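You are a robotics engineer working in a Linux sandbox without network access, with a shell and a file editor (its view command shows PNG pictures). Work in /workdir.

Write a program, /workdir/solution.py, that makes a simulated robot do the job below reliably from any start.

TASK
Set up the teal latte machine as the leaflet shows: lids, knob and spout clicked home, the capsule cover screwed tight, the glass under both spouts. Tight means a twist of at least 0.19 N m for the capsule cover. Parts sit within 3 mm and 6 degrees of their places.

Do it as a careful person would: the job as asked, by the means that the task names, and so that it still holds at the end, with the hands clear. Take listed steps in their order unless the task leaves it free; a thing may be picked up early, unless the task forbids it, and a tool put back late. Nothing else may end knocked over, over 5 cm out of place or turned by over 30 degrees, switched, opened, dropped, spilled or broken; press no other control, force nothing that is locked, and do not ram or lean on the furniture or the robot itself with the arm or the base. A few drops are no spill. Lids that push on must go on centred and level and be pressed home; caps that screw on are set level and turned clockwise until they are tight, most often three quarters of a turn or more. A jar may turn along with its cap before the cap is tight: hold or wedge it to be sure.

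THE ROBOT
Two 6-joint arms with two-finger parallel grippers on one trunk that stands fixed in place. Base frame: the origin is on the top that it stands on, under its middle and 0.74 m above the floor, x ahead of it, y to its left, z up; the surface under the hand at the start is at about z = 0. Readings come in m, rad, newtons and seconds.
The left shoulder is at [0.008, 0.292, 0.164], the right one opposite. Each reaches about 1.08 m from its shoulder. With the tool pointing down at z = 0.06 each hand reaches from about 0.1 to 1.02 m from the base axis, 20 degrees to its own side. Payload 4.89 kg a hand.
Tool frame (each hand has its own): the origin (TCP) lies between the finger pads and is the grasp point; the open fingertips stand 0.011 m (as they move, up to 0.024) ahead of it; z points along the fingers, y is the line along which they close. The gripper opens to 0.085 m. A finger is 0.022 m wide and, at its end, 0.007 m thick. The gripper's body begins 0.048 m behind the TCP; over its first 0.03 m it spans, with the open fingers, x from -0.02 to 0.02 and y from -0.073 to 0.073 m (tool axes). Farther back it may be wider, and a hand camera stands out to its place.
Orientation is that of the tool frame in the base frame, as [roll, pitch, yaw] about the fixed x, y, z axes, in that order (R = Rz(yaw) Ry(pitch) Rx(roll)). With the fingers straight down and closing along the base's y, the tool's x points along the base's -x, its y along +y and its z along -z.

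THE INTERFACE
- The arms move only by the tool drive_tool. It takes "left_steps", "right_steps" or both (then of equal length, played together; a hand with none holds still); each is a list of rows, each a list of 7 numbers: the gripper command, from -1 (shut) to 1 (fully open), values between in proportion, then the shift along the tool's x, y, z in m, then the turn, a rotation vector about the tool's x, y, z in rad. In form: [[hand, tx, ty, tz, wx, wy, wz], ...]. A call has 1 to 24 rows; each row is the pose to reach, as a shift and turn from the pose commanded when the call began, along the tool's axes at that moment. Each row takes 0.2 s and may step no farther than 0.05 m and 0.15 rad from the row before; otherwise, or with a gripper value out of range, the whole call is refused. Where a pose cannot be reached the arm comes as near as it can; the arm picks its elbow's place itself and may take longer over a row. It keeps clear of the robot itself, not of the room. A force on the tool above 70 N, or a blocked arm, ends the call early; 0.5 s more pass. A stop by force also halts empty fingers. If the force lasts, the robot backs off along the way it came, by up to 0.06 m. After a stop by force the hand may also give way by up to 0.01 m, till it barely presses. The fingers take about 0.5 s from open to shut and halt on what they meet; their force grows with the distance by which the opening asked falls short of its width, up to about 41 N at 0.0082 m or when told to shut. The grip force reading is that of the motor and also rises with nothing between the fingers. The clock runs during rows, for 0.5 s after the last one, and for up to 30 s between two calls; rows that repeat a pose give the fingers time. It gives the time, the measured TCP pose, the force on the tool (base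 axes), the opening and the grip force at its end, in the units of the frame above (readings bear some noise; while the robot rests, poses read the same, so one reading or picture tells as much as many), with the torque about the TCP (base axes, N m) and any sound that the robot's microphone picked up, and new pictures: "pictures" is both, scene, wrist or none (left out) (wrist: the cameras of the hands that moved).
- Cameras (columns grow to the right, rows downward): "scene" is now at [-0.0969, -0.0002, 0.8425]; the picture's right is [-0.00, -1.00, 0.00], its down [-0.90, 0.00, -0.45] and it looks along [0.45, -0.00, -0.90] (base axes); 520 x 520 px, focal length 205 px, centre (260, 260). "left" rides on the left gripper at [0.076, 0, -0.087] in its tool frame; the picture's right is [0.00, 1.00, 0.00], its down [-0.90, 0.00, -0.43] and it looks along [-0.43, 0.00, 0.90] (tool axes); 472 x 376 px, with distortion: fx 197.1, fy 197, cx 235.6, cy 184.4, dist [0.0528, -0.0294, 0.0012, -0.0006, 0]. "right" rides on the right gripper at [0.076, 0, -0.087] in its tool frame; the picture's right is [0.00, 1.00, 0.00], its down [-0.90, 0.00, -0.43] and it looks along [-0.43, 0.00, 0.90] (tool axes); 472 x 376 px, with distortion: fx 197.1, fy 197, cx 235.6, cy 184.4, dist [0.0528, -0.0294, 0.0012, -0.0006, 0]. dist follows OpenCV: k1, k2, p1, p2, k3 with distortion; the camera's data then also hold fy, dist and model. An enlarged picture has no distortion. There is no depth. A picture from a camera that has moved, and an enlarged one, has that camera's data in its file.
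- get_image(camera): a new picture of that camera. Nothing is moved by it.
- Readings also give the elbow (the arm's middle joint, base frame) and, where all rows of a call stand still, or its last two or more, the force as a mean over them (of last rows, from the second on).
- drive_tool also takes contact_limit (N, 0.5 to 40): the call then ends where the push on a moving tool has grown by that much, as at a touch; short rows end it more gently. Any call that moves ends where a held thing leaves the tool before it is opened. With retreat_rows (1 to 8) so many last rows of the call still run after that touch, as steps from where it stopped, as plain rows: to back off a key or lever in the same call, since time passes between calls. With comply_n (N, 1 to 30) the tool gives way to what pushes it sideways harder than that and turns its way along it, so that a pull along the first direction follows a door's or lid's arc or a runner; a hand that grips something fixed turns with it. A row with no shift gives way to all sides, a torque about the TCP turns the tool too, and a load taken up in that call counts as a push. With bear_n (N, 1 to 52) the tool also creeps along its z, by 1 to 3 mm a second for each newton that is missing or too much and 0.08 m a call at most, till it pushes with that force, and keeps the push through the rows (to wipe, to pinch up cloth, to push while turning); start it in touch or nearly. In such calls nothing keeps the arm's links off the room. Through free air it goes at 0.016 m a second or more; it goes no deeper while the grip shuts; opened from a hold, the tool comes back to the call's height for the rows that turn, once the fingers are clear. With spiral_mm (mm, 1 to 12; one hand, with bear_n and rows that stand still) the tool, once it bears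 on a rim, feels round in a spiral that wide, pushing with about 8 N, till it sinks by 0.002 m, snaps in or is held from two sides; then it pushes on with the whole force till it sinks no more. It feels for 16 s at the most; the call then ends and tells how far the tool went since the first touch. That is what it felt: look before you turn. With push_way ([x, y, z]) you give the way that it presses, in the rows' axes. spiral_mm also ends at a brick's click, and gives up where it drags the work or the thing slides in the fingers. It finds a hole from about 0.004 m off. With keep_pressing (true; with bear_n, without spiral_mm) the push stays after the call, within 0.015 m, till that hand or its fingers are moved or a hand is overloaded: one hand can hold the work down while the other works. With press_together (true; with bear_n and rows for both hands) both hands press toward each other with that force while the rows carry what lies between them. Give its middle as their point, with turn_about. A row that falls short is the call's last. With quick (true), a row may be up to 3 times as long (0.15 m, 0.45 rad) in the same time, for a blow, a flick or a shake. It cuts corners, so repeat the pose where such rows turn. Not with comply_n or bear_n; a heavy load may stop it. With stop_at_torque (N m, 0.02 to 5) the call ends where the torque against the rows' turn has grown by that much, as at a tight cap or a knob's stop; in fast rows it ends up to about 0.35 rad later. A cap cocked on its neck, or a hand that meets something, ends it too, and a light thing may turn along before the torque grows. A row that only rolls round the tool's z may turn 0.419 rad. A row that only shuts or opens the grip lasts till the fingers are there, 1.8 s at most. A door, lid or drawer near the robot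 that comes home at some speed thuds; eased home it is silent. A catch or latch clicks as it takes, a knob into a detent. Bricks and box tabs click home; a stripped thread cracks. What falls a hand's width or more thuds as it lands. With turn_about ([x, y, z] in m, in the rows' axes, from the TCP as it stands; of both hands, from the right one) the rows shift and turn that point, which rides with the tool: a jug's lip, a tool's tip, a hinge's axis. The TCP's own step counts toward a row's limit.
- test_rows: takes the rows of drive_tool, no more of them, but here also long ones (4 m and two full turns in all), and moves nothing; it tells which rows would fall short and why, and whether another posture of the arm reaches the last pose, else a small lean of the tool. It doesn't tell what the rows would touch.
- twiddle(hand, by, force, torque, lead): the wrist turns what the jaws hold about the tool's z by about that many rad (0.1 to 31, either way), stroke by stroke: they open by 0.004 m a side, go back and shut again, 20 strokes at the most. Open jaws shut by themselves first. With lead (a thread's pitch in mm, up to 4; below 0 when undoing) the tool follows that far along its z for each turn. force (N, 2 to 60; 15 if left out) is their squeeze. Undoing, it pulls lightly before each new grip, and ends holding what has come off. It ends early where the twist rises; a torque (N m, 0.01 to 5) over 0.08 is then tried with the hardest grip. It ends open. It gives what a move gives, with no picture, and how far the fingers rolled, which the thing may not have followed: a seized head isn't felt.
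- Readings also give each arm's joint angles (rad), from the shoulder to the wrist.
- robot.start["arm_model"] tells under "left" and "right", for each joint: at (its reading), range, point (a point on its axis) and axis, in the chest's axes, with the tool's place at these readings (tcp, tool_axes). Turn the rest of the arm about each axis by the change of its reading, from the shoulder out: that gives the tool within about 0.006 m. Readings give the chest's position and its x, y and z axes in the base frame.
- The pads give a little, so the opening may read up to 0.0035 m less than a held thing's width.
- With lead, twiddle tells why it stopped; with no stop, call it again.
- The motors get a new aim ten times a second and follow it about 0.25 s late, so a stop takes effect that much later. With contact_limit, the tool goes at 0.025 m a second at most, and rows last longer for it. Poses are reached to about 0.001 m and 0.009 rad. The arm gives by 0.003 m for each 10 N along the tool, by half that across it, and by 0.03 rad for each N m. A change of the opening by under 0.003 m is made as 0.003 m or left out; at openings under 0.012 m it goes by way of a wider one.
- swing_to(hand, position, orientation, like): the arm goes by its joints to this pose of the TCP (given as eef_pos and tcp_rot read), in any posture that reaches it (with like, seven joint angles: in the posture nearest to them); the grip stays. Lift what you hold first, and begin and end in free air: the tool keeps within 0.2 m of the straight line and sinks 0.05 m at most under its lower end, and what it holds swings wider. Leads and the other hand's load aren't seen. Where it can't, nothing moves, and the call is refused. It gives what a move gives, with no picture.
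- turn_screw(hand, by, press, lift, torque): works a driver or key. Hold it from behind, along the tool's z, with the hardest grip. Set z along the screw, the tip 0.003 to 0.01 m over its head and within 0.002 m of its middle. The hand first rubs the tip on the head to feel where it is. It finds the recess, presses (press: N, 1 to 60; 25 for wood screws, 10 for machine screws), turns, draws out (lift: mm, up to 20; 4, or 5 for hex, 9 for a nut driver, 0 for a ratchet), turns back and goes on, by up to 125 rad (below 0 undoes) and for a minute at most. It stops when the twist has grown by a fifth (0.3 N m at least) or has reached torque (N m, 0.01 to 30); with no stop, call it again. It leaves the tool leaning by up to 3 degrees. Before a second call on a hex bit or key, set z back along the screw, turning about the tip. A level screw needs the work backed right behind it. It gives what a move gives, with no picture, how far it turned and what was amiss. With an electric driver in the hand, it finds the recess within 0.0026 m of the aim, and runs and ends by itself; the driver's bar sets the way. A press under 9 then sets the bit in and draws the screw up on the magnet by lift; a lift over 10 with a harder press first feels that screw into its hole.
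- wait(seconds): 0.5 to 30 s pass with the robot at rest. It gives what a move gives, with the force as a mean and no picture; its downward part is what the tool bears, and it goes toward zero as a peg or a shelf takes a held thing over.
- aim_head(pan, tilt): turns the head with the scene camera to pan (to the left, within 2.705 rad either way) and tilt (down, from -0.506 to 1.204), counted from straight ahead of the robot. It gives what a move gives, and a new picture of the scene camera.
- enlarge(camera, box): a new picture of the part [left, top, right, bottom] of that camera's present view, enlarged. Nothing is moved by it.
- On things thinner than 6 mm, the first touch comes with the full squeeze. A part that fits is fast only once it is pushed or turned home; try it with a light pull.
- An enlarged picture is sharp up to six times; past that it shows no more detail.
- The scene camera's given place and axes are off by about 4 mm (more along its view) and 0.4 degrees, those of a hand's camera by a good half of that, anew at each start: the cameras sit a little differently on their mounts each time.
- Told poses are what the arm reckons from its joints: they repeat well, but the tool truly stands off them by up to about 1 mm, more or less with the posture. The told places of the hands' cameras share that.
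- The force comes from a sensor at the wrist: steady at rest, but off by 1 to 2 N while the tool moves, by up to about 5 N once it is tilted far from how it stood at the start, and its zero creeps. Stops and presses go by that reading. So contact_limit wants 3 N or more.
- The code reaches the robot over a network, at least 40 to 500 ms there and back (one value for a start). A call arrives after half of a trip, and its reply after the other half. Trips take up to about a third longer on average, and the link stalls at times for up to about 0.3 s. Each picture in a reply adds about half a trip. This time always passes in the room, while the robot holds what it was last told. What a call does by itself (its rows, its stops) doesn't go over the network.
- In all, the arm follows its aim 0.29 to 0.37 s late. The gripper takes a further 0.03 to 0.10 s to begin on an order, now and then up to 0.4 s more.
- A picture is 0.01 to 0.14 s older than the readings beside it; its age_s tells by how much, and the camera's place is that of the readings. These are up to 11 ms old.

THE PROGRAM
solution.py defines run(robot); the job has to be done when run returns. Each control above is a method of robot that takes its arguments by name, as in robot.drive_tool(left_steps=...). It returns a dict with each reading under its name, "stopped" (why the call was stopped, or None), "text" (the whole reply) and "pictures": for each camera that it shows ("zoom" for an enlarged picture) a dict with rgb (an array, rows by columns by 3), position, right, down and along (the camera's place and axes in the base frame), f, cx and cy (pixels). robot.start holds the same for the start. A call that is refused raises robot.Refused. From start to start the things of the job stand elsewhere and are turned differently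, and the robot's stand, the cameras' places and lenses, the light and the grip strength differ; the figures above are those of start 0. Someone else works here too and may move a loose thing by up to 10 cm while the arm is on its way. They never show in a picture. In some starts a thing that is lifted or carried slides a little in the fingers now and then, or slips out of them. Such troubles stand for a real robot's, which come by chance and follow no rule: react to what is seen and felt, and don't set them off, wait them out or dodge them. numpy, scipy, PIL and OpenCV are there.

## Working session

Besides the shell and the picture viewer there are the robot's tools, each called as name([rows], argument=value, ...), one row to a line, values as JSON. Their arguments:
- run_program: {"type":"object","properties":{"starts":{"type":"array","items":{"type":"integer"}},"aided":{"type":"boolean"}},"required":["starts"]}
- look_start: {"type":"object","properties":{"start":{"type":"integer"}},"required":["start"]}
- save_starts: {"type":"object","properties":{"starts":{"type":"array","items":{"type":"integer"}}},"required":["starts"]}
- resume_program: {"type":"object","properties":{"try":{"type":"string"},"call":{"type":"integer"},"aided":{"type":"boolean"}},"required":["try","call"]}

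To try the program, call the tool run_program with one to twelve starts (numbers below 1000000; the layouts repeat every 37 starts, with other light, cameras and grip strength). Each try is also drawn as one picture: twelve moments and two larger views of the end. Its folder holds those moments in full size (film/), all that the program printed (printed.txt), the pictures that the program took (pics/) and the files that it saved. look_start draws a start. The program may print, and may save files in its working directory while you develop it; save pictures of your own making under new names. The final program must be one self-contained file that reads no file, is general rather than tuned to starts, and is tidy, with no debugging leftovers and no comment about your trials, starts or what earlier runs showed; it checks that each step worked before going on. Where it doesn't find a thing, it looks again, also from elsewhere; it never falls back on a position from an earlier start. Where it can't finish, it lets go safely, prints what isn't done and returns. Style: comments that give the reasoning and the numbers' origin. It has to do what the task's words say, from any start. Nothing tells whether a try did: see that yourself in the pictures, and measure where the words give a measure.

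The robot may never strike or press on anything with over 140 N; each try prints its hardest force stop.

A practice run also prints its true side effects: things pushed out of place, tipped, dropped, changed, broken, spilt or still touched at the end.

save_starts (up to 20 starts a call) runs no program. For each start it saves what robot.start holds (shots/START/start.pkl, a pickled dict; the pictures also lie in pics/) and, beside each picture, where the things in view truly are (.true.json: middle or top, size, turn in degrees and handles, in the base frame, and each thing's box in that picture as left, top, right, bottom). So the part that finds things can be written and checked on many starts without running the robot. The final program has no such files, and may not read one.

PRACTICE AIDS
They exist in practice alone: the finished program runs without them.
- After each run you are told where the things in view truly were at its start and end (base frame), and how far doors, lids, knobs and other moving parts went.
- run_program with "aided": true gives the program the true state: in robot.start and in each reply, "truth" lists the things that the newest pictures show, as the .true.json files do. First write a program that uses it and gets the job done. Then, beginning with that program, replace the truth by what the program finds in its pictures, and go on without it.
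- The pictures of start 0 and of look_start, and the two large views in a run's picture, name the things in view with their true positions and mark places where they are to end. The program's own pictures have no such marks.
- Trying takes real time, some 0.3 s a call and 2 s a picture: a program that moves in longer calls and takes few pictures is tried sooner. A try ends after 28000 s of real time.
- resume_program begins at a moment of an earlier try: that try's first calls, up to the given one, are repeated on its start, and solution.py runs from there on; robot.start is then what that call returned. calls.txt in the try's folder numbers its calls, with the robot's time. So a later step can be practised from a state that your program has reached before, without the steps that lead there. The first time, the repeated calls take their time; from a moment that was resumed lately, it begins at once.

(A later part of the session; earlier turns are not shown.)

```bash
cd /workdir; cat src/a_geom.py src/b_shape.py src/c_kit.py
```

```text
import copy
import functools
import itertools
import math
import re
from collections import Counter, namedtuple

import cv2
import numpy as np
from scipy.spatial.transform import Rotation

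MM = 1e-3
DEG = math.pi / 180
UP = np.array([0., 0., 1.])


# ------------------------------------------------------------------ poses
# A pose is a 4 x 4 matrix; lengths are in m, angles in rad.

def shift(x=0., y=0., z=0.):
    T = np.eye(4)
    T[:3, 3] = x, y, z
    return T


def turn(x=0., y=0., z=0.):
    """The pose that turns by this rotation vector."""
    T = np.eye(4)
    T[:3, :3] = cv2.Rodrigues(np.array([x, y, z], float))[0]
    return T


def nudge(v):
    """Shift v[:3] and rotation vector v[3:] as one pose."""
    return shift(*v[:3]) @ turn(*v[3:6])


def standing(x, y, yaw, z=0.):
    return shift(x, y, z) @ turn(z=yaw)


def inv(T):
    U = np.eye(4)
    U[:3, :3] = T[:3, :3].T
    U[:3, 3] = -T[:3, :3].T @ T[:3, 3]
    return U


def apply(T, points):
    return np.asarray(points, float) @ T[:3, :3].T + T[:3, 3]


def raised(T, height):
    return shift(z=height) @ T


def between(A, B, share):
    """The pose this far along the straight way from A to B."""
    step = inv(A) @ B
    return A @ shift(*step[:3, 3] * share) @ turn(*rotvec(step) * share)


def rotvec(T):
    return Rotation.from_matrix(T[:3, :3]).as_rotvec()


def yaw_of(T):
    return math.atan2(T[1, 0], T[0, 0])


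def lean_of(T):
    """Angle between a pose's z and the vertical."""
    return math.acos(min(1., max(-1., T[2, 2])))


def wrap(angle, period=2 * math.pi):
    return (angle + period / 2) % period - period / 2


def norm(v):
    return float(np.linalg.norm(v))


def unit(v):
    return v / np.maximum(np.linalg.norm(v, axis=-1, keepdims=True), 1e-12)


# ----------------------------------------------------------------- shapes

def rounded(a, b, r, facets):
    """Corners, anticlockwise, of a rectangle of half sizes a, b with corner radius r."""
    r = max(r, 1e-4)
    steps = np.linspace(0, 1, facets + 1) if facets else np.array([.5])
    out = []
    for quarter, (sx, sy) in enumerate(((1, 1), (-1, 1), (-1, -1), (1, -1))):
        t = (quarter + steps) * math.pi / 2
        out.append(np.c_[sx * (a - r) + r * np.cos(t), sy * (b - r) + r * np.sin(t)])
    return np.vstack(out)


class Shape:
    """The edges of a thing as a camera sees them, the convex solids that hide edges, and the
    rounded blocks that the arms keep clear of.

    Sizes are given in mm. Each edge sample has a point, a tangent and the normals of
    the two faces that meet there. A crease shows if either face is turned to the
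    camera; any other edge only where it is the outline. 'tone' tells, where it is
    known, whether the left of the tangent (seen from above) is the lighter side.
    """
    SPACING = 2.5

    def __init__(self, clear=False):
        self.clear = clear
        self.samples = np.zeros((0, 15))
        self.solids, self.blocks = [], []

    def _edges(self, starts, ends, normals_a, normals_b, crease, at, tone=0):
        rows = []
        for p, q, a, b, sharp in zip(starts, ends, normals_a, normals_b, crease):
            length = norm(q - p)
            if length < .2:
                continue
            count = max(1, round(length / self.SPACING))
            turned = at[:3, :3] @ np.c_[(q - p) / length, a, b]
            for k in range(count):
                point = apply(at, (p + (q - p) * (k + .5) / count) * MM)
                rows.append([*point, *turned.T.ravel(), sharp, tone, min(1., length / self.SPACING)])
        if rows:
            self.samples = np.vstack([self.samples, rows])

    def body(self, a, b, r, levels, at=(0, 0), frame=None, edges='creases', hides=True):
        """A convex body: a rounded rectangle, drawn in by an inset at each level (z, inset).

        edges is 'creases', 'outline' (for a body whose corners are rounded off) or None.
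        """
        at = (np.eye(4) if frame is None else frame) @ shift(at[0] * MM, at[1] * MM)
        low, high = levels[0][0], levels[-1][0]
        self.blocks.append((at @ shift(z=(low + high) / 2 * MM), np.array([a, b, (high - low) / 2, r]) * MM))
        facets = 10 if r == a == b else 3 if r else 0
        rings = [np.c_[rounded(a - d, b - d, r - d, facets), np.full(4 * facets + 4, z)]
                 for z, d in levels]
        if r == a == b:
            rings = [np.delete(ring, np.s_[facets::facets + 1], 0) for ring in rings]
        side = unit(np.roll(rings[0], -1, 0) - rings[0])
        up = np.tile(UP, (len(side), 1))
        faces = [-up] + [unit(np.cross(side, hi - lo)) for lo, hi in zip(rings, rings[1:])] + [up]
        planes = np.vstack([np.c_[n, -(n * ring).sum(1) * MM] for n, ring in zip(faces[1:-1], rings)]
                           + [[0, 0, -1, low * MM], [0, 0, 1, -high * MM]])
        if hides and not self.clear:
            middle, size = self.blocks[-1]
            self.solids.append((planes @ inv(at), middle[:3, 3], norm(size[:3])))
        if not edges:
            return self
        limit = math.cos(50 * DEG) if edges == 'creases' else -1
        for ring, below, above in zip(rings, faces, faces[1:]):
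            self._edges(ring, np.roll(ring, -1, 0), below, above, (below * above).sum(1) < limit, at)
        for lo, hi, face in zip(rings, rings[1:], faces[1:]):
            before = np.roll(face, 1, 0)
            self._edges(lo, hi, before, face, (before * face).sum(1) < limit, at)
        return self

    def box(self, a, b, z0, z1, at=(0, 0), **more):
        return self.body(a, b, 0, [(z0, 0), (z1, 0)], at, **more)

    def drum(self, r, levels, at=(0, 0), **more):
        return self.body(r, r, r, levels, at, **more)

    def mark(self, a, b, r, z, at=(0, 0), tone=0):
        """A closed line on a face that looks up; tone +1 if it is lighter inside, -1 if darker."""
        ring = rounded(a, b, r, 10 if r == a == b else 3 if r else 0)
        return self.line(np.vstack([ring, ring[:1]]) + at, z, tone)

    def ring(self, r, z, at=(0, 0), tone=0):
        return self.mark(r, r, r, z, at, tone)

    def line(self, corners, z, tone=0):
        points = np.c_[corners, np.full(len(corners), z)].astype(float)
        up = np.tile(UP, (len(points) - 1, 1))
        self._edges(points[:-1], points[1:], up, up, np.ones(len(up)), np.eye(4), tone)
        return self

    def shown(self, eye):
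        """Which samples show from this point of the shape's own frame."""
        s = self.samples
        sight = eye - s[:, :3]
        a, b = (s[:, 6:9] * sight).sum(1) > 0, (s[:, 9:12] * sight).sum(1) > 0
        mask = np.where(s[:, 12] > 0, a | b | self.clear, a != b)
        mask[mask] = ~self.hides(s[mask, :3], eye, -.3 * MM)
        return mask

    def hides(self, points, eye, grow):
        """Which points lie behind the solids, when these are grown by so much."""
        hidden = np.zeros(len(points), bool)
        rays = unit(points - eye)
        for planes, middle, radius in self.solids:
            offset = middle - eye
            near = ~hidden & (offset @ offset - (rays @ offset) ** 2 < (radius + 2 * MM) ** 2)
            if not near.any():
                continue
            start = points[near] @ planes[:, :3].T + (planes[:, 3] - grow)
            end = planes[:, :3] @ eye + planes[:, 3] - grow
            with np.errstate(divide='ignore', invalid='ignore'):
                t = start / (start - end)
            enter = np.where(start > 0, np.where(end < 0, t, 2.), 0.).max(1)
            leave = np.where((end > 0) & (start <= 0), t, 1.).min(1)
            hidden[near] = enter < leave
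        return hidden

    def rod(self, r, start, end, **more):
        """A round rod between two points."""
        way = np.subtract(end, start, dtype=float)
        axis = unit(np.cross(UP, way)) * math.acos(way[2] / norm(way))
        frame = shift(*np.multiply(start, MM)) @ turn(*axis)
        return self.drum(r, [(0, 0), (norm(way), 0)], frame=frame, **more)

    def near(self, middle, radius, height):
        """The same solids with only the edges within an upright cylinder round this point."""
        offset = self.samples[:, :3] - middle
        out = copy.copy(self)
        out.samples = self.samples[(np.hypot(*offset[:, :2].T) < radius) & (np.abs(offset[:, 2]) < height)]
        return out

    def heights(self, pose):
        """The lowest and the highest z of the blocks, with the shape at this pose."""
        ends = []
        for frame, size in self.blocks:
            up = pose[2] @ frame
            half = np.abs(up[:3]) @ (size[:3] - (size[3], size[3], 0)) + size[3] * norm(up[:2])
            ends += [up[3] - half, up[3] + half]
        return min(ends), max(ends)

    def hull(self):
        """At most 80 points, spread evenly over the edges."""
        points = self.samples[:, :3]
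        chosen, gaps = [], np.full(len(points), np.inf)
        while len(chosen) < 80 and gaps.max() > 3 * MM:
            chosen.append(points[gaps.argmax()])
            gaps = np.minimum(gaps, np.linalg.norm(points - chosen[-1], axis=1))
        return np.array(chosen)



# ------------------------------------------------------------- the gripper
# Sizes in mm and tool axes, measured in pictures that one hand took of the other.

def fingertip(width):
    """How far the fingertips stand ahead of the TCP: they swing on links of 57 mm."""
    return .0245 - .0572 + math.sqrt(.0572 ** 2 - (width / 2 - .005) ** 2)


def finger_joints(width):
    """Half the opening, the fingertip's z, and the (y, z) of the joints of a finger's links."""
    half, tip = width / 2 / MM, fingertip(width) / MM
    knuckle = np.array([57, -64]) + np.array([7, -25]) * width / .085
    return half, tip, np.array([(13, -80), (half + 8, tip - 43), (half + 26, tip - 51), knuckle, (35, -90)])


@functools.lru_cache
def hand_shape(width):
    """What the hand hides from the cameras."""
    half, tip, joints = finger_joints(width)
    shape = Shape().body(18, 34, 12, [(-100, 0), (-50, 4)], edges=None).drum(38, [(-200, 0), (-100, 0)], edges=None)
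    for side in (-1, 1):
        shape.box(10.5, 3.3, tip - 38, tip - 1, (0, side * (half + 4)), edges=None)
        shape.box(8, 3, tip - 40, tip - 6, (0, side * (half + 10)), edges=None)
        for (a, b), depth in zip(zip(joints, joints[1:]), (18, 13, 13, 13)):
            y, z = b - a
            frame = shift(0, side * a[0] * MM, a[1] * MM) @ turn(x=math.atan2(-side * y, z))
            shape.box(depth, 6, -3, math.hypot(y, z) + 3, frame=frame, edges=None)
    return shape


@functools.lru_cache
def hand_balls(width):
    """Balls (x, y, z, radius in m) that fill the hand: those of the fingers, and the rest."""
    half, tip, joints = finger_joints(width)
    fingers = [(x, half + 3.5, tip - z, 3.5) for x in (-7.5, 0, 7.5) for z in (3.5, 11, 21, 33)]
    fingers += [(x, half + 8, tip - z, 5) for x in (-3, 3) for z in (11, 21, 33)]
    body = [(x, *(a + (b - a) * share), 8) for (a, b), depth in zip(zip(joints, joints[1:]), (12, 7, 7, 7))
            for x in (-depth, depth) for share in (.5, 1)]
    body += [(0, 9, -64, 17), (0, 25, -84, 19)]
    fingers, body = (np.vstack([side, np.multiply(side, (1, -1, 1, 1))]) for side in (fingers, body))
    body = np.vstack([body, [(0, 0, -z, 40) for z in (115, 140, 170, 200)],
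                      [(-42, 0, -95, 18), (-42, 0, -112, 18), (82, 0, -99, 21), (54, 0, -108, 12)]])
    return fingers * MM, body * MM


Grip = namedtuple('Grip', 'tool width tilt cost')


def tool_at(point, yaw, tilt, width):
    """The tool with its fingertips' middle at this point.

    With yaw and tilt 0 the fingers point down and close along y, with the camera towards -x;
    a tilt leans the hand towards its camera's side.
    """
    return shift(*point) @ turn(z=yaw) @ turn(y=math.pi - tilt) @ shift(z=-fingertip(width))


def grips(width, low, yaws=(0,), tilts=(0, 15, -15, 30, -30, 45, -45), ahead=(0,), best_tilt=0, cost=0):
    """Ways to hold a part where it is this wide, with no fingertip lower than 'low' (mm).

    Yaws and tilts are in degrees; 'ahead' moves the fingertips along the pads' width.
    """
    out = []
    for yaw, tilt, step in itertools.product(yaws, tilts, ahead):
        # The lower corner of a tilted pad, which is 22 mm wide, sets the height.
        point = apply(turn(z=yaw * DEG), [step * MM, 0, (low + 11 * abs(math.sin(tilt * DEG))) * MM])
        out.append(Grip(tool_at(point, yaw * DEG, tilt * DEG, width * MM), width * MM, abs(tilt),
                        cost + abs(tilt - best_tilt) / 15))
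    return out


# ----------------------------------------------------- the machine's parts
# All sizes (mm) were measured in the hand cameras' pictures. A thing's frame stands under
# its middle; the machine's x runs to its right and its y to its back.

class Thing:
    """period: the turn after which it looks the same (0: round). colours: what it looks like.

    rests: the ways in which it may lie on the bench, each with a span of headings. What looks
    nearly the same turned by half is tried in both halves.
    """

    def __init__(self, name, shape, period=2 * math.pi, colours=()):
        self.name, self.shape, self.period, self.colours = name, shape, period, colours
        self.height = shape.samples[:, 2].max(initial=0)
        self.radius = np.hypot(*shape.samples[:, :2].T).max(initial=0)
        self.rests = [(np.eye(4), (start, min(start + math.pi, period))) for start in np.arange(0, period or 1, math.pi)]


class Part(Thing):
    """A thing that has a seat on a host.

    depth: how far (mm) it sinks between first entering the seat and being home. catch: the last
    stretch of that, which takes a push or a thread. socket: the radius of the seat's mouth.
    """

    def __init__(self, name, shape, period, colours, grips, host, seat, depth, socket, catch=0, round_=False):
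        super().__init__(name, shape, period, colours)
        self.grips, self.host = grips, host
        self.seat, self.depth, self.catch = shift(*np.multiply(seat, MM)), depth * MM, catch * MM
        self.socket = host.shape.near(apply(self.seat, (0, 0, self.depth)), (socket + 3) * MM, 9 * MM)
        # The turns that make no difference to a grip or to the seat.
        self.turns = [turn(z=a) for a in np.arange(0, 6.28, 15 * DEG if round_ or not period else period)]


def machine_shape():
    shape = Shape()
    for half, middle in ((58.5, -84.5), (55.5, 87.5)):
        shape.box(half, 85, 3, 28, (middle, 0), hides=False)
    shape.box(29, 47, 3, 28, (3, 38), edges=None, hides=False).line([(-26, -9), (32, -9)], 28)
    shape.box(143, 85, 0, 4, edges=None)
    shape.mark(38.7, 28.2, 0, 28, (95, -45)).mark(43.7, 28.2, 0, 28, (-91, 20)).ring(8, 13, (-91, 20), 1)
    shape.body(41.5, 41.5, 5, [(28, 0), (172, 0), (174, .8), (175, 2.5)], (3, 38), edges='outline')
    shape.body(34, 21, 3, [(138, 0), (172, 0), (173.5, .6), (174.5, 2)], (3, -23.5), edges='outline')
    shape.drum(7, [(127, 3), (138, 0)], (3, -35), edges=None)
    shape.drum(22.5, [(175, 0), (183, 0)], (3, 25.2), edges=None, hides=False)
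    shape.ring(22.5, 183, (3, 25.2), 1).ring(20.5, 183, (3, 25.2), -1)
    for i, j in itertools.product(range(-2, 3), repeat=2):
        shape.mark(1.3, 1.3, 0, 175, (3 + 4.7 * i, 25.2 + 4.7 * j), -1)
    return shape


def grid_shape():
    shape = Shape().box(28, 37, 6, 14).box(24.5, 33.5, 0, 6, edges=None)
    for slot in range(6):
        shape.mark(19.3, 2, 0, 14, (0, (slot - 2.5) * 9.5))
    return shape


def vessel_shape(half, height):
    """A clear box with walls of 2.5 mm, whose rim is lighter than its surroundings."""
    shape = Shape(clear=True).body(half, 27, 4, [(0, 0), (height, 0)], edges='outline')
    return shape.mark(half, 27, 4, height, tone=1).mark(half - 2.5, 24.5, 2, height, tone=-1)


def frothing_lid_shape():
    shape = Shape().box(38, 27.5, 6, 30).box(34.3, 23.6, 0, 6, edges=None)
    for hole in ((-26, -13), (14, 4)):
        shape.ring(8.3, 30, hole, -1).ring(6, 30, hole, 1).ring(4.8, 30, hole, -1)
    return shape


MACHINE = Thing('machine', machine_shape(), colours=('teal',))
TRAY = Part('drip tray',
            Shape().body(28, 37, 4, [(0, 2), (2, 0), (23, 0), (24, 1)], edges='outline').mark(25.3, 34.1, 2, 24),
            math.pi, ('grey',),
            grips(56, 6, (90,), (12, 20, 28, 0), (-30,), 12) + grips(56, 6, (90,), (-24, -32), (30,), -24, 1.5)
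            + grips(56, 6, (90,), cost=2) + grips(74, 6, cost=2),
            MACHINE, (3, -45, 8), 20, 50)
GRID = Part('drip grid', grid_shape(), math.pi, ('grey', 'cream'),
            grips(56, 7, (90,), (12, 18, 26, 34), (-24, -14), 18) + grips(56, 7, (90,), (-34, -42), (24, 14), -34, 1.5)
            + grips(56, 7, (90,), (0,), cost=2) + grips(74, 7, cost=2),
            TRAY, (0, 0, 18), 6, 47)
TANK = Part('water tank', vessel_shape(42.5, 140), math.pi, ('clear',),
            grips(54, 108), MACHINE, (-91, 20, 13), 15, 52)
TANK_LID = Part('tank lid',
                Shape().body(43, 27.5, 2, [(6, 1), (7, 0), (11, 0), (12, 1)], edges='outline')
                .body(21.5, 6, 2.5, [(12, 0), (24.5, 0), (26, 1.5)], edges='outline')
                .box(39.3, 23.7, 0, 6, edges=None),
                math.pi, ('grey',), grips(12, 13.5) + grips(43, 13.5, (90,), cost=1.5), TANK, (0, 0, 134), 6, 50, catch=2)
CAPSULE = Part('capsule',
               Shape().drum(18.5, [(0, 0), (1, 0)], edges='outline')
               .drum(14.7, [(1, 0), (23.5, 2.7), (26, 4.4)], edges='outline').ring(10.3, 26),
               0, ('purple',), grips(26.5, 10), MACHINE, (3, 25.2, 175), 8, 23)
COVER = Part('capsule cover',
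             Shape().drum(27.5, [(0, 0), (32, 0), (34, 2.1)], edges='outline').ring(25.4, 34)
             .body(21.2, 5, 2, [(34, 0), (45, 0), (46, 1)], edges='outline'),
             math.pi, ('grey',), grips(55, 12, tilts=(0, 20, -20)), MACHINE, (3, 25.2, 175), 8, 23, catch=3.3,
             round_=True)
CONTAINER = Part('milk container', vessel_shape(37.5, 95), math.pi, ('clear',),
                 grips(54, 63) + grips(75, 63, (90,), cost=2), MACHINE, (95, -45, 13), 15, 48)
FROTHING_LID = Part('frothing lid', frothing_lid_shape(), 2 * math.pi, ('cream',),
                    grips(55, 9, (0, 180)) + grips(76, 9, (90, 270), cost=2), CONTAINER, (0, 0, 89), 6, 46, catch=2)
TUBE = Part('suction tube',
            Shape().drum(4, [(0, 0), (111, 0)], edges='outline').drum(8, [(111, 0), (125, 0)]).ring(2, 125, tone=-1),
            0, ('grey', 'cream'), grips(16, 112.5), FROTHING_LID, (14, 4, -81), 111, 8)
KNOB = Part('froth knob', Shape().drum(14, [(0, 0), (20, 0), (22, 2)], edges='outline').ring(12, 22),
            0, ('brown',), grips(28, 4), TUBE, (0, 0, 111), 14, 8, catch=2)
SPOUT = Part('milk spout',
             Shape().drum(4.3, [(0, 0), (12, 0)], edges='outline')
             .drum(8, [(12, 0), (28.5, 0), (30, 1.5)], edges='outline').ring(6.5, 30)
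             .rod(4, (0, 0, 20.5), (-45, 0, 17), edges='outline').rod(4, (-45, 0, 17), (-52.5, 0, 4), edges='outline'),
             2 * math.pi, ('grey',), grips(16, 14.5, (0, 180)), FROTHING_LID, (-26, -13, 18), 12, 8, catch=2)
GLASS = Part('glass',
             Shape(clear=True).drum(27.5, [(0, 5.2), (76, 0)], edges='outline')
             .ring(27.5, 76, tone=1).ring(24.4, 76, tone=-1).ring(19.8, 6.5, tone=1),
             0, ('clear',), grips(52.5, 42, (0,), (-70, -60, -52, -45, -38, 45, 55, 0), best_tilt=-60),
             GRID, (0, -1, 14), 0, 47)
# The leaflet's order.
PARTS = [TRAY, GRID, TANK, TANK_LID, CAPSULE, COVER, CONTAINER, FROTHING_LID, TUBE, KNOB, SPOUT, GLASS]

# The tube and the spout are stuck in a wooden block, at these places; the spout sags in its hole.
BLOCK = Thing('drying block', Shape().box(40, 20, 0, 36, (22.5, 0)).box(22.5, 20, 0, 26, (-40, 0)), colours=('brown',))
IN_BLOCK = {TUBE: shift(.0465, 0, .006), SPOUT: shift(-.0023, 0, .024) @ turn(y=-3 * DEG)}
TUBE.rests = SPOUT.rests = []

# The leaflet (A3) leans back by 28 degrees on a riser. Its stand also tells where the
# bench's walls and the pendant lamp are, and from where on the bench belongs to the neighbouring job.
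LEAFLET = Thing('leaflet', Shape().box(210, 1, 0, 301, frame=shift(0, -.0925, .1) @ turn(x=-28.3 * DEG))
                .box(220, 103, 0, 100, (0, -3), edges=None), colours=('grey', 'cream'))
LEAFLET.rests = [(np.eye(4), (-120 * DEG, -60 * DEG))]
ROOM = Thing('room', Shape().box(100, 900, 0, 1500, (-710, 0), edges=None).box(1500, 100, 0, 1500, (0, 195), edges=None)
             .box(300, 60, 0, 75, (740, -200), edges=None).box(300, 120, 0, 380, (880, 0), edges=None)
             .box(200, 400, 0, 200, (990, -300), edges=None)
             .drum(320, [(725, 0), (1400, 0)], (285, -630), edges=None, hides=False))

# In the base frame: the bench's top, and the mast of the scene camera.
BENCH = Thing('bench', Shape().box(2000, 2000, -100, 0, edges=None, hides=False))
MAST = Thing('mast', Shape().drum(58, [(0, 0), (42, 0)], edges=None).box(98, 31, 0, 118, (-15, 0), edges=None)
             .rod(30, (-8, 0, 100), (-100, 0, 500), edges=None)
             .rod(45, (-100, 0, 500), (-130, 0, 900), edges=None, hides=False))
```

```bash
cd /workdir; cat src/d_view.py src/e_find.py
```

```text
# ----------------------------------------------------- pictures and fitting

class View:
    """An enlarged picture, which has no distortion, with its camera.

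    'told' is the camera's pose as the robot reckons it; 'mount' (shared by all views of
    that camera) holds the correction for how it really sits. What may hide an edge is listed in
    'places' (the things, as far as they are known), in 'screens' (the hands, as shape and
    pose) and in 'balls' (the arms, as x, y, z and radius).
    """

    def __init__(self, picture, told, mount, places, screens, balls):
        self.rgb, self.size = picture['rgb'], np.array(picture['rgb'].shape[1::-1])
        self.f, self.centre = picture['f'], np.array([picture['cx'], picture['cy']]) - .5
        self.told, self.mount, self.places, self.screens, self.balls = told, mount, places, screens, balls
        self._slopes = {}

    @property
    def pose(self):
        return self.told @ nudge(self.mount)

    def shrunk(self, factor):
        cx, cy = (self.centre + .5) * factor
        rgb = cv2.resize(self.rgb, None, fx=factor, fy=factor, interpolation=cv2.INTER_AREA)
        return View(dict(rgb=rgb, f=self.f * factor, cx=cx, cy=cy),
                    self.told, self.mount, self.places, self.screens, self.balls)

    def pixels(self, in_camera):
        return in_camera[..., :2] / np.maximum(in_camera[..., 2:], 1e-3) * self.f + self.centre

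    def project(self, points):
        return self.pixels(apply(inv(self.pose), points))

    def inside(self, pixels, border=3):
        return ((pixels > border) & (pixels < self.size - 1 - border)).all(-1)

    def tints(self, blur, black):
        """Log brightness, log(red / green) and log(blue / green): alike in light and in shade.

        'black' is added first, to keep the grain of dark places down.
        """
        light = cv2.GaussianBlur(np.log(self.rgb.astype(np.float32) + black), (0, 0), blur)
        return np.dstack([light.mean(2), light[..., ::2] - light[..., 1:2]])

    def slopes(self, blur):
        """The tints' gradients at this blur, along x and then along y, each in units of its own grain."""
        if blur not in self._slopes:
            image = self.tints(blur, 25)
            gx, gy = cv2.Sobel(image, -1, 1, 0), cv2.Sobel(image, -1, 0, 1)
            grain = np.percentile(np.hypot(gx[::3, ::3], gy[::3, ::3]), 35, axis=(0, 1))
            grain = np.float32(math.sqrt(3) * np.maximum(grain, np.array([.012, .004, .004]) / blur))
            self._slopes[blur] = np.dstack([gx / grain, gy / grain])
        return self._slopes[blur]

    def response(self, pixels, normals, tone, blur, faint):
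        """How strong an edge across these normals is at these pixels (rows by columns).

        A faint edge is averaged over five places along it, which halves the grain.
        """
        steps = [normals[..., ::-1] * (k, -k) for k in ((-6, -3, 0, 3, 6) if faint else (0,))]
        g = sum(cv2.remap(self.slopes(blur), (pixels + step).astype(np.float32), None, cv2.INTER_LINEAR)
                for step in steps) * (.4 if faint else 1)
        nx, ny = normals[..., :1], normals[..., 1:]
        across = g[..., :3] * nx + g[..., 3:] * ny
        along = g[..., 3:] * nx - g[..., :3] * ny
        strength = np.sqrt(np.maximum((across ** 2 - 2 * along ** 2).sum(-1), 0))
        return np.where(tone * across.sum(-1) < 0, 0, strength)

    def hidden(self, in_camera, own=None):
        """Which of these points of the camera's frame lie behind something other than their own shape."""
        pose = self.pose
        middles, rays = apply(inv(pose), self.balls[:, :3]), unit(in_camera)
        along = rays @ middles.T
        hidden = ((along > 0) & (along < np.linalg.norm(in_camera, axis=1)[:, None])
                  & ((middles ** 2).sum(1) - along ** 2 < self.balls[:, 3] ** 2)).any(1)
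        for screen, place in self.screens + [(thing.shape, place) for thing, place in self.places.items()]:
            if screen.solids and screen.solids is not getattr(own, 'solids', None) and not hidden.all():
                there = inv(place) @ pose
                hidden[~hidden] = screen.hides(apply(there, in_camera[~hidden]), there[:3, 3], 1.2 * MM)
        return hidden

    def facing(self, shape, seen):
        """The samples of a shape that face the camera; their points in its frame, normals in the picture, weights.

        'seen' is the shape's pose in the camera's frame.
        """
        s = shape.samples[shape.shown(inv(seen)[:3, 3])]
        points = apply(seen, s[:, :3])
        step = self.pixels(apply(seen, s[:, :3] + 1e-4 * s[:, 3:6])) - self.pixels(points)
        # An edge that runs towards the camera is foreshortened, and counts for less.
        share = np.minimum(np.linalg.norm(step, axis=1) * np.abs(points[:, 2]) / self.f / 1e-4, 1)
        keep = share > .25
        return s[keep], points[keep], unit(step[keep])[:, ::-1] * (1, -1), (share * s[:, 14])[keep]

    def edges(self, shape, seen):
        """Those of the facing samples that show in the picture; their pixels, normals, depths and weights."""
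        s, points, normals, weight = self.facing(shape, seen)
        pixels = self.pixels(points)
        keep = self.inside(pixels) & (points[:, 2] > .03)
        keep[keep] = ~self.hidden(points[keep], shape)
        return s[keep], pixels[keep], normals[keep], points[keep, 2], weight[keep]


def firmness(strength):
    """0 for grain, towards 1 for any true edge: strong edges must not outvote faint ones."""
    return strength ** 2 / (strength ** 2 + 9)


def match(view, shape, seen, reach):
    """Pair each edge sample with the likeliest edge of the picture within reach (m) of it."""
    s, pixels, normals, depth, weight = view.edges(shape, seen)
    if len(s) < 4:
        return None
    scale = view.f / np.median(depth)
    span = max(2.5, reach * scale)
    offsets = np.linspace(-span, span, 2 * min(30, int(2 * span)) + 1)
    probe = pixels[:, None] + normals[:, None] * offsets[:, None]
    strength = view.response(probe, normals[:, None], s[:, 13:14], 1.2 if span < 12 else 2., shape.clear)
    left, middle, right = strength[:, :-2], strength[:, 1:-1], strength[:, 2:]
    merit = ((middle >= left) & (middle > right)) * firmness(middle) * middle ** .25
    merit = merit * np.exp(-(offsets[1:-1] / span) ** 2 * 1.5)
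    row, best = np.arange(len(s)), merit.argmax(1)
    a, b, c = left[row, best], middle[row, best], right[row, best]
    peak = np.clip((a - c) / np.minimum(2 * (a - 2 * b + c), -1e-6), -.5, .5)
    offset = offsets[best + 1] + peak * (offsets[1] - offsets[0])
    return dict(points=s[:, :3], normals=normals, found=pixels + normals * offset[:, None],
                metres=depth / view.f, full=weight, offset=offset,
                weight=weight * firmness(b) * (merit[row, best] > 0))


def fit(terms, start, spread, reaches=(4, 2.5, 1.5, 1, .7, .7)):
    """Move the parameters till the shapes' edges lie on those of the pictures.

    terms: (view, shape, function from the parameters to the shape's pose in the camera's
    frame). spread: how far each parameter is expected to be from its start. reaches: the
    shrinking search width, in mm. Gives the parameters, the share of the edges that were
    met, and the standard errors.
    """
    start, spread = np.array(start, float), np.array(spread, float)
    x = start.copy()
    error = spread
    for reach in reaches:
        pairs = [(view, seen, match(view, shape, seen(x), reach * MM)) for view, shape, seen in terms]
        pairs = [pair for pair in pairs if pair[2]]
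        if not pairs:
            return x, 0., spread

        def gaps(x):
            return np.concatenate([((view.pixels(apply(seen(x), m['points'])) - m['found'])
                                    * m['normals']).sum(1) * m['metres'] for view, seen, m in pairs])

        weight, full, metres = (np.concatenate([m[key] for _, _, m in pairs])
                                for key in ('weight', 'full', 'metres'))
        gap = gaps(x)
        slope = np.array([(gaps(x + step) - gap) / 1e-3 for step in np.diag(spread * 1e-3)]).T
        # Neighbouring samples err together, hence the generous 0.6 mm for each.
        noise = np.maximum(.6 * MM, metres)
        here, change = (x - start) / spread, np.zeros(len(x))
        for _ in range(6):
            width = np.maximum(reach * .3 * MM, .6 * metres)
            w = weight / (1 + ((gap + slope @ change) / width) ** 2) ** 2 / noise ** 2
            normal = slope.T @ (slope * w[:, None]) + np.eye(len(x))
            change = -np.linalg.solve(normal, slope.T @ (w * gap) + here)
        x = x + change * spread
        error = np.sqrt(np.diag(np.linalg.inv(normal))) * spread
    met = np.exp(-(gaps(x) / np.maximum(.7 * MM, 1.3 * metres)) ** 2)
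    return x, float((weight * met).sum() / full.sum()), error


def support(views, shape, pose, reach):
    """The share of a shape's edges that have an edge of the pictures within reach (m)."""
    matches = [m for m in (match(view, shape, inv(view.pose) @ pose, reach) for view in views) if m]
    near = sum(m['weight'] @ np.exp(-(m['offset'] * m['metres'] / reach) ** 2) for m in matches)
    return near / sum(m['full'].sum() for m in matches) if matches else 0.


def refit(views, shape, pose, spread, reaches=(5, 3, 2, 1.2, .8, .8), about=None):
    """A shape's pose by these views, and the share of its edges that they show there.

    The spread counts in the shape's own frame, or in the frame 'about'.
    """
    about = pose if about is None else about
    rest = inv(about) @ pose
    terms = [(view, shape, lambda x, seen=inv(view.pose) @ about: seen @ nudge(x) @ rest) for view in views]
    x, met, _ = fit(terms, np.zeros(6), spread, reaches)
    return about @ nudge(x) @ rest, met


# ---------------------------------------------------------- finding things

# The job's share of the bench, in cells of 1 cm.
CELLS = np.array([(x, y, 0) for x in np.arange(-.03, .7, .01) for y in np.arange(-.54, .63, .01)])
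# Hues as log(red / green) and log(blue / green), less those of the bench's top in the same
# picture. That takes out the light and the camera's colour cast.
HUES = [('bench', 0, 0), ('clear', .03, .06), ('grey', .15, .12), ('cream', .19, .02), ('teal', -.3, .15),
        ('teal', -.1, .16), ('brown', .36, -.23), ('brown', .58, -.45), ('purple', .6, .85)]
# What an edge counts that is out of sight: about as much as one that meets something by chance.
UNSEEN = .25
# The merit of a right guess is 0.5 to 0.8; a wrong one gets near that only on another thing, which that then claims.
FOUND = .45
# How far a first guess may be off: shift (m) and turn (rad), the camera's own errors included.
GUESSED = np.array([5 * MM, 5 * MM, 1.5 * MM, .3 * DEG, .3 * DEG, 4 * DEG])
# The same for a thing seen by a camera whose mount is known: on the bench, and stuck in a hole or a seat.
ON_BENCH = np.array([4 * MM, 4 * MM, .7 * MM, .15 * DEG, .15 * DEG, 3 * DEG])
STUCK = np.array([3 * MM, 3 * MM, .7 * MM, 1.5 * DEG, 1.5 * DEG, 3 * DEG])


def without(places, *things):
    return {thing: pose for thing, pose in places.items() if thing not in things}


def at(image, pixels):
    return image[np.rint(pixels[:, 1]).astype(int), np.rint(pixels[:, 0]).astype(int)]


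class Search:
    """One view, made ready for trying a thing at many places: its hues, and its edges by direction."""

    def __init__(self, view):
        # The tolerances below, which count in pixels, suit at most 0.9 of them to the millimetre.
        sight = np.r_[(view.size / 2 - view.centre) / view.f, 1]
        scale = view.f * max(-sight @ view.pose[2, :3], .3) / view.pose[2, 3]
        self.view = view = view.shrunk(900 / scale) if scale > 900 else view
        self.cells = CELLS[clearance(CELLS + 3 * MM * UP, without(view.places, BENCH)) > 8 * MM]
        self.open = self.unexplained()
        hues = view.tints(1.2, 8)[..., 1:]
        bare = at(hues, self.showing(0)[1])
        bare = bare[::1 + len(bare) // 400]
        # The bench's top has one hue all over, so that is the commonest.
        alike = np.linalg.norm(bare[:, None] - bare, axis=2) < .03
        bench = np.median(bare[alike[alike.sum(1).argmax()]], 0) if len(bare) else 0
        self.hue = self.open * np.argmin([((hues - bench - np.float32(hue[1:])) ** 2).sum(2) for hue in HUES], 0)
        gx, gy = np.dsplit(view.slopes(1.2), 2)
        xx, xy, yy = (gx * gx).sum(2), (gx * gy).sum(2), (gy * gy).sum(2)
        self.edges = np.zeros((8, *xx.shape), np.float32)
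        for k in range(8):
            c, s = math.cos(k * math.pi / 8), math.sin(k * math.pi / 8)
            strength = np.sqrt(np.maximum(3 * (c * c * xx + 2 * c * s * xy + s * s * yy) - 2 * (xx + yy), 0))
            # Each edge is thinned to its crest, and then counts 1 to 2 pixels to either side of it.
            crest = cv2.dilate(firmness(strength) * (strength > .92 * cv2.dilate(strength, None)), None)
            self.edges[k] = np.where(self.open, cv2.blur(crest, (3, 3)), UNSEEN)

    def unexplained(self):
        """The pixels that show neither the robot nor a thing that is known."""
        view = self.view
        columns, rows = view.size // 4
        grid = (np.dstack(np.meshgrid(range(columns), range(rows))).reshape(-1, 2) + .5) * view.size / (columns, rows)
        rays = np.c_[(grid - view.centre) / view.f, np.ones(len(grid))]
        depths = view.pose[2, 3] / np.maximum(-rays @ view.pose[2, :3], .2)
        free = np.uint8(~view.hidden(rays * depths[:, None])).reshape(rows, columns)
        free = cv2.resize(free, tuple(view.size), interpolation=cv2.INTER_NEAREST) > 0
        free[[0, -1]] = free[:, [0, -1]] = False
        return free

    def showing(self, height):
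        """The points at this height over the free cells that show in the view, with their pixels and depths."""
        points = self.cells + height * UP
        in_camera = apply(inv(self.view.pose), points)
        pixels = self.view.pixels(in_camera)
        keep = self.view.inside(pixels) & (in_camera[:, 2] > .05)
        keep[keep] = at(self.open, pixels[keep])
        return points[keep], pixels[keep], in_camera[keep, 2]

    def blobs(self, thing, height, radius):
        """The points at this height where a patch of about the thing's size has its colours, the likeliest first."""
        points, pixels, depths = self.showing(height)
        sums = cv2.integral(np.uint8(np.isin(self.hue, [k for k, hue in enumerate(HUES) if hue[0] in thing.colours])))

        def share(reach):
            half = np.maximum(reach * self.view.f / depths, 1.5)[:, None]
            low, high = (np.clip(np.rint(pixels + side * half), 0, self.view.size) for side in (-1, 1))
            a, b, c, d = (at(sums, np.c_[x[:, 0], y[:, 1]]) for x in (low, high) for y in (low, high))
            return (a - b - c + d) / (high - low).prod(1)

        # A wall has the colour all round, a part only in the middle.
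        merits = share(.45 * radius) + share(.8 * radius) - 1.5 * share(2 * radius)
        for _ in range(6):
            if merits.max(initial=0) < .3:
                return
            best = points[merits.argmax()]
            yield best
            merits[np.linalg.norm(points - best, axis=1) < max(.8 * radius, .025)] = 0

    def guesses(self, thing, rest, yaws, spot=None):
        """(share of its edges that are roughly met, pose) for a thing that rests in this way, the best first.

        It is tried round this spot, or else wherever its colours show.
        """
        hull = apply(rest, thing.shape.hull)
        middle = (hull.min(0) + hull.max(0)) / 2
        radius = np.hypot(*(hull - middle)[:, :2].T).max()
        step, reach = max(2.5 * MM, radius / 40), max(.02, .5 * radius)
        steps = np.arange(-reach, reach + MM, step)
        camera, out = inv(self.view.pose), []
        offsets = np.array([(x, y, 0) for x in steps for y in steps])
        for blob in self.blobs(thing, middle[2], radius) if spot is None else [spot]:
            best = 0, None
            for yaw in np.arange(yaws[0], yaws[1] + 1e-3, min(2.2 * step / radius, 20 * DEG)):
                pose = standing(*blob[:2], yaw) @ shift(-middle[0], -middle[1]) @ rest
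                _, points, normals, weight = self.view.facing(thing.shape, camera @ pose)
                some = np.s_[::1 + len(points) // 80]
                pixels = self.view.pixels(np.float32(points[some] + (offsets @ camera[:3, :3].T)[:, None]))
                column, row = np.clip(np.rint(pixels), 0, self.view.size - 1).astype(int).T
                direction = np.rint(np.arctan2(*normals[some, ::-1].T) * 8 / math.pi).astype(int) % 8
                met = weight[some] @ self.edges[direction[:, None], row, column] / weight[some].sum()
                best = max(best, (met.max(), shift(*offsets[met.argmax()]) @ pose), key=lambda guess: guess[0])
            out.append(best)
        return sorted(out, key=lambda guess: -guess[0])


def visible(view, shape, pose):
    """The share of a shape's edges, of those that face the camera, that nothing hides or cuts off."""
    seen = inv(view.pose) @ pose
    return len(view.edges(shape, seen)[0]) / max(1, len(view.facing(shape, seen)[0]))


def judge(views, thing, pose):
    """A thing's pose by the best of these views, the share of its edges that they meet, and how much they show.

    The last is 1 for each sharp view of the whole thing.
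    """
    shares = np.array([visible(view, thing.shape, pose) for view in views])
    # A view is sharp with 0.8 pixels to the millimetre, or with 40 across the thing.
    scales = np.array([view.f / norm(view.pose[:3, 3] - pose[:3, 3]) for view in views])
    weights = shares ** 2 * np.minimum(1, scales * max(1 / 800, thing.radius / 60))
    best = [k for k in np.argsort(-weights)[:3] if shares[k] > .4]
    if not best:
        return pose, 0., 0.
    fits = [refit([views[k]], thing.shape, pose, GUESSED, (max(7, 60 * thing.radius), 5, 3, 2, 1.2)) for k in best]
    # The thing itself stands on what it was thought to stand on.
    found = shift(*fits[0][0][:2, 3] - pose[:2, 3]) @ pose
    found[:3, :3] = turn(z=yaw_of(fits[0][0] @ inv(pose)))[:3, :3] @ pose[:3, :3]
    return found, np.average([met for _, met in fits], weights=weights[best]), weights[best].sum()


def merit(met, shown):
    """The share of a thing's edges that are met, drawn towards chance where little of it shows."""
    return (met * shown + UNSEEN * .2) / (shown + .2)


def candidates(things, views):
    """(merit, thing, pose) for all that looks like one of these things, the best first."""
    guesses, judged = [], []
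    for search in map(Search, views):
        for thing in things:
            for rest, yaws in thing.rests:
                guesses += [(rough, thing, pose) for rough, pose in search.guesses(thing, rest, yaws)[:3] if rough > .3]
    for _, thing, pose in sorted(guesses, key=lambda guess: -guess[0]):
        if not any(other is thing and alike(thing, pose, found) for _, other, found in judged):
            found, met, shown = judge(views, thing, pose)
            judged.append((merit(met, shown), thing, found))
    return sorted(judged, key=lambda candidate: -candidate[0])


def locate(view, thing, pose):
    """A thing's pose by a sharp view, from a guess up to 12 mm off, and the share of its edges met.

    A fit may settle on a neighbouring edge, such as the grid's next slot or a shadow's rim. So it is
    begun anew from the shifts over the bench that bring most edges together.
    """
    spread, level = ON_BENCH if on_bench(thing, pose) else STUCK, shift(*pose[:3, 3])
    fits = [refit([view], thing.shape, pose, spread, about=level)]
    pose, camera = fits[0][0], inv(view.pose)
    s, _, normals, _, weight = view.edges(thing.shape, camera @ pose)
    if len(s) < 8:
        return pose, 0.
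    steps = np.arange(-16, 17) * .75 * MM
    offsets = np.array([(x, y, 0) for x in steps for y in steps])
    pixels = view.pixels(apply(camera @ pose, s[:, :3]) + (offsets @ camera[:3, :3].T)[:, None])
    met = firmness(view.response(pixels, normals[None], s[:, 13], 1.2, thing.shape.clear)) @ weight
    for _ in range(3):
        best = shift(*offsets[met.argmax()])
        fits.append(refit([view], thing.shape, best @ pose, spread, (1.5, 1, .8, .8), best @ level))
        met[np.linalg.norm(offsets - best[:3, 3], axis=1) < 2 * MM] = 0
    return max(fits, key=lambda fit: fit[1])


def identify(view, things, hunch):
    """(merit, thing, pose) for the one of these things that best explains a sharp view of a hunch's place."""
    points = apply(hunch[1], hunch[0].shape.hull)
    search, spot = Search(view), (points.min(0) + points.max(0)) / 2
    guesses = sorted(((rough, thing, pose) for thing in things for rest, yaws in thing.rests
                      for rough, pose in search.guesses(thing, rest, yaws, spot)), key=lambda guess: -guess[0])
    rivals = []
    for thing, pose in [hunch] + [guess[1:] for guess in guesses[:5]]:
        pose, met = locate(view, thing, pose)
        if vacant(thing, pose, view.places):
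            rivals.append((merit(met, visible(view, thing.shape, pose) ** 2), thing, pose))
    return max(rivals, key=lambda rival: rival[0], default=(0, *hunch))


def alike(thing, a, b):
    step = inv(a) @ b
    return norm(step[:3, 3]) < 5 * MM and lean_of(step) < .2 and abs(wrap(yaw_of(step), thing.period or 1e-9)) < .1


def on_bench(thing, pose):
    return thing.shape.heights(pose)[0] < 3.5 * MM


def vacant(thing, pose, places):
    """Whether none of these things stands where this one would stand on the bench."""
    points = np.vstack([thing.shape.hull, [frame[:3, 3] for frame, _ in thing.shape.blocks]])
    return not on_bench(thing, pose) or clearance(apply(pose, points), without(places, BENCH, ROOM)).min() > -3 * MM
```

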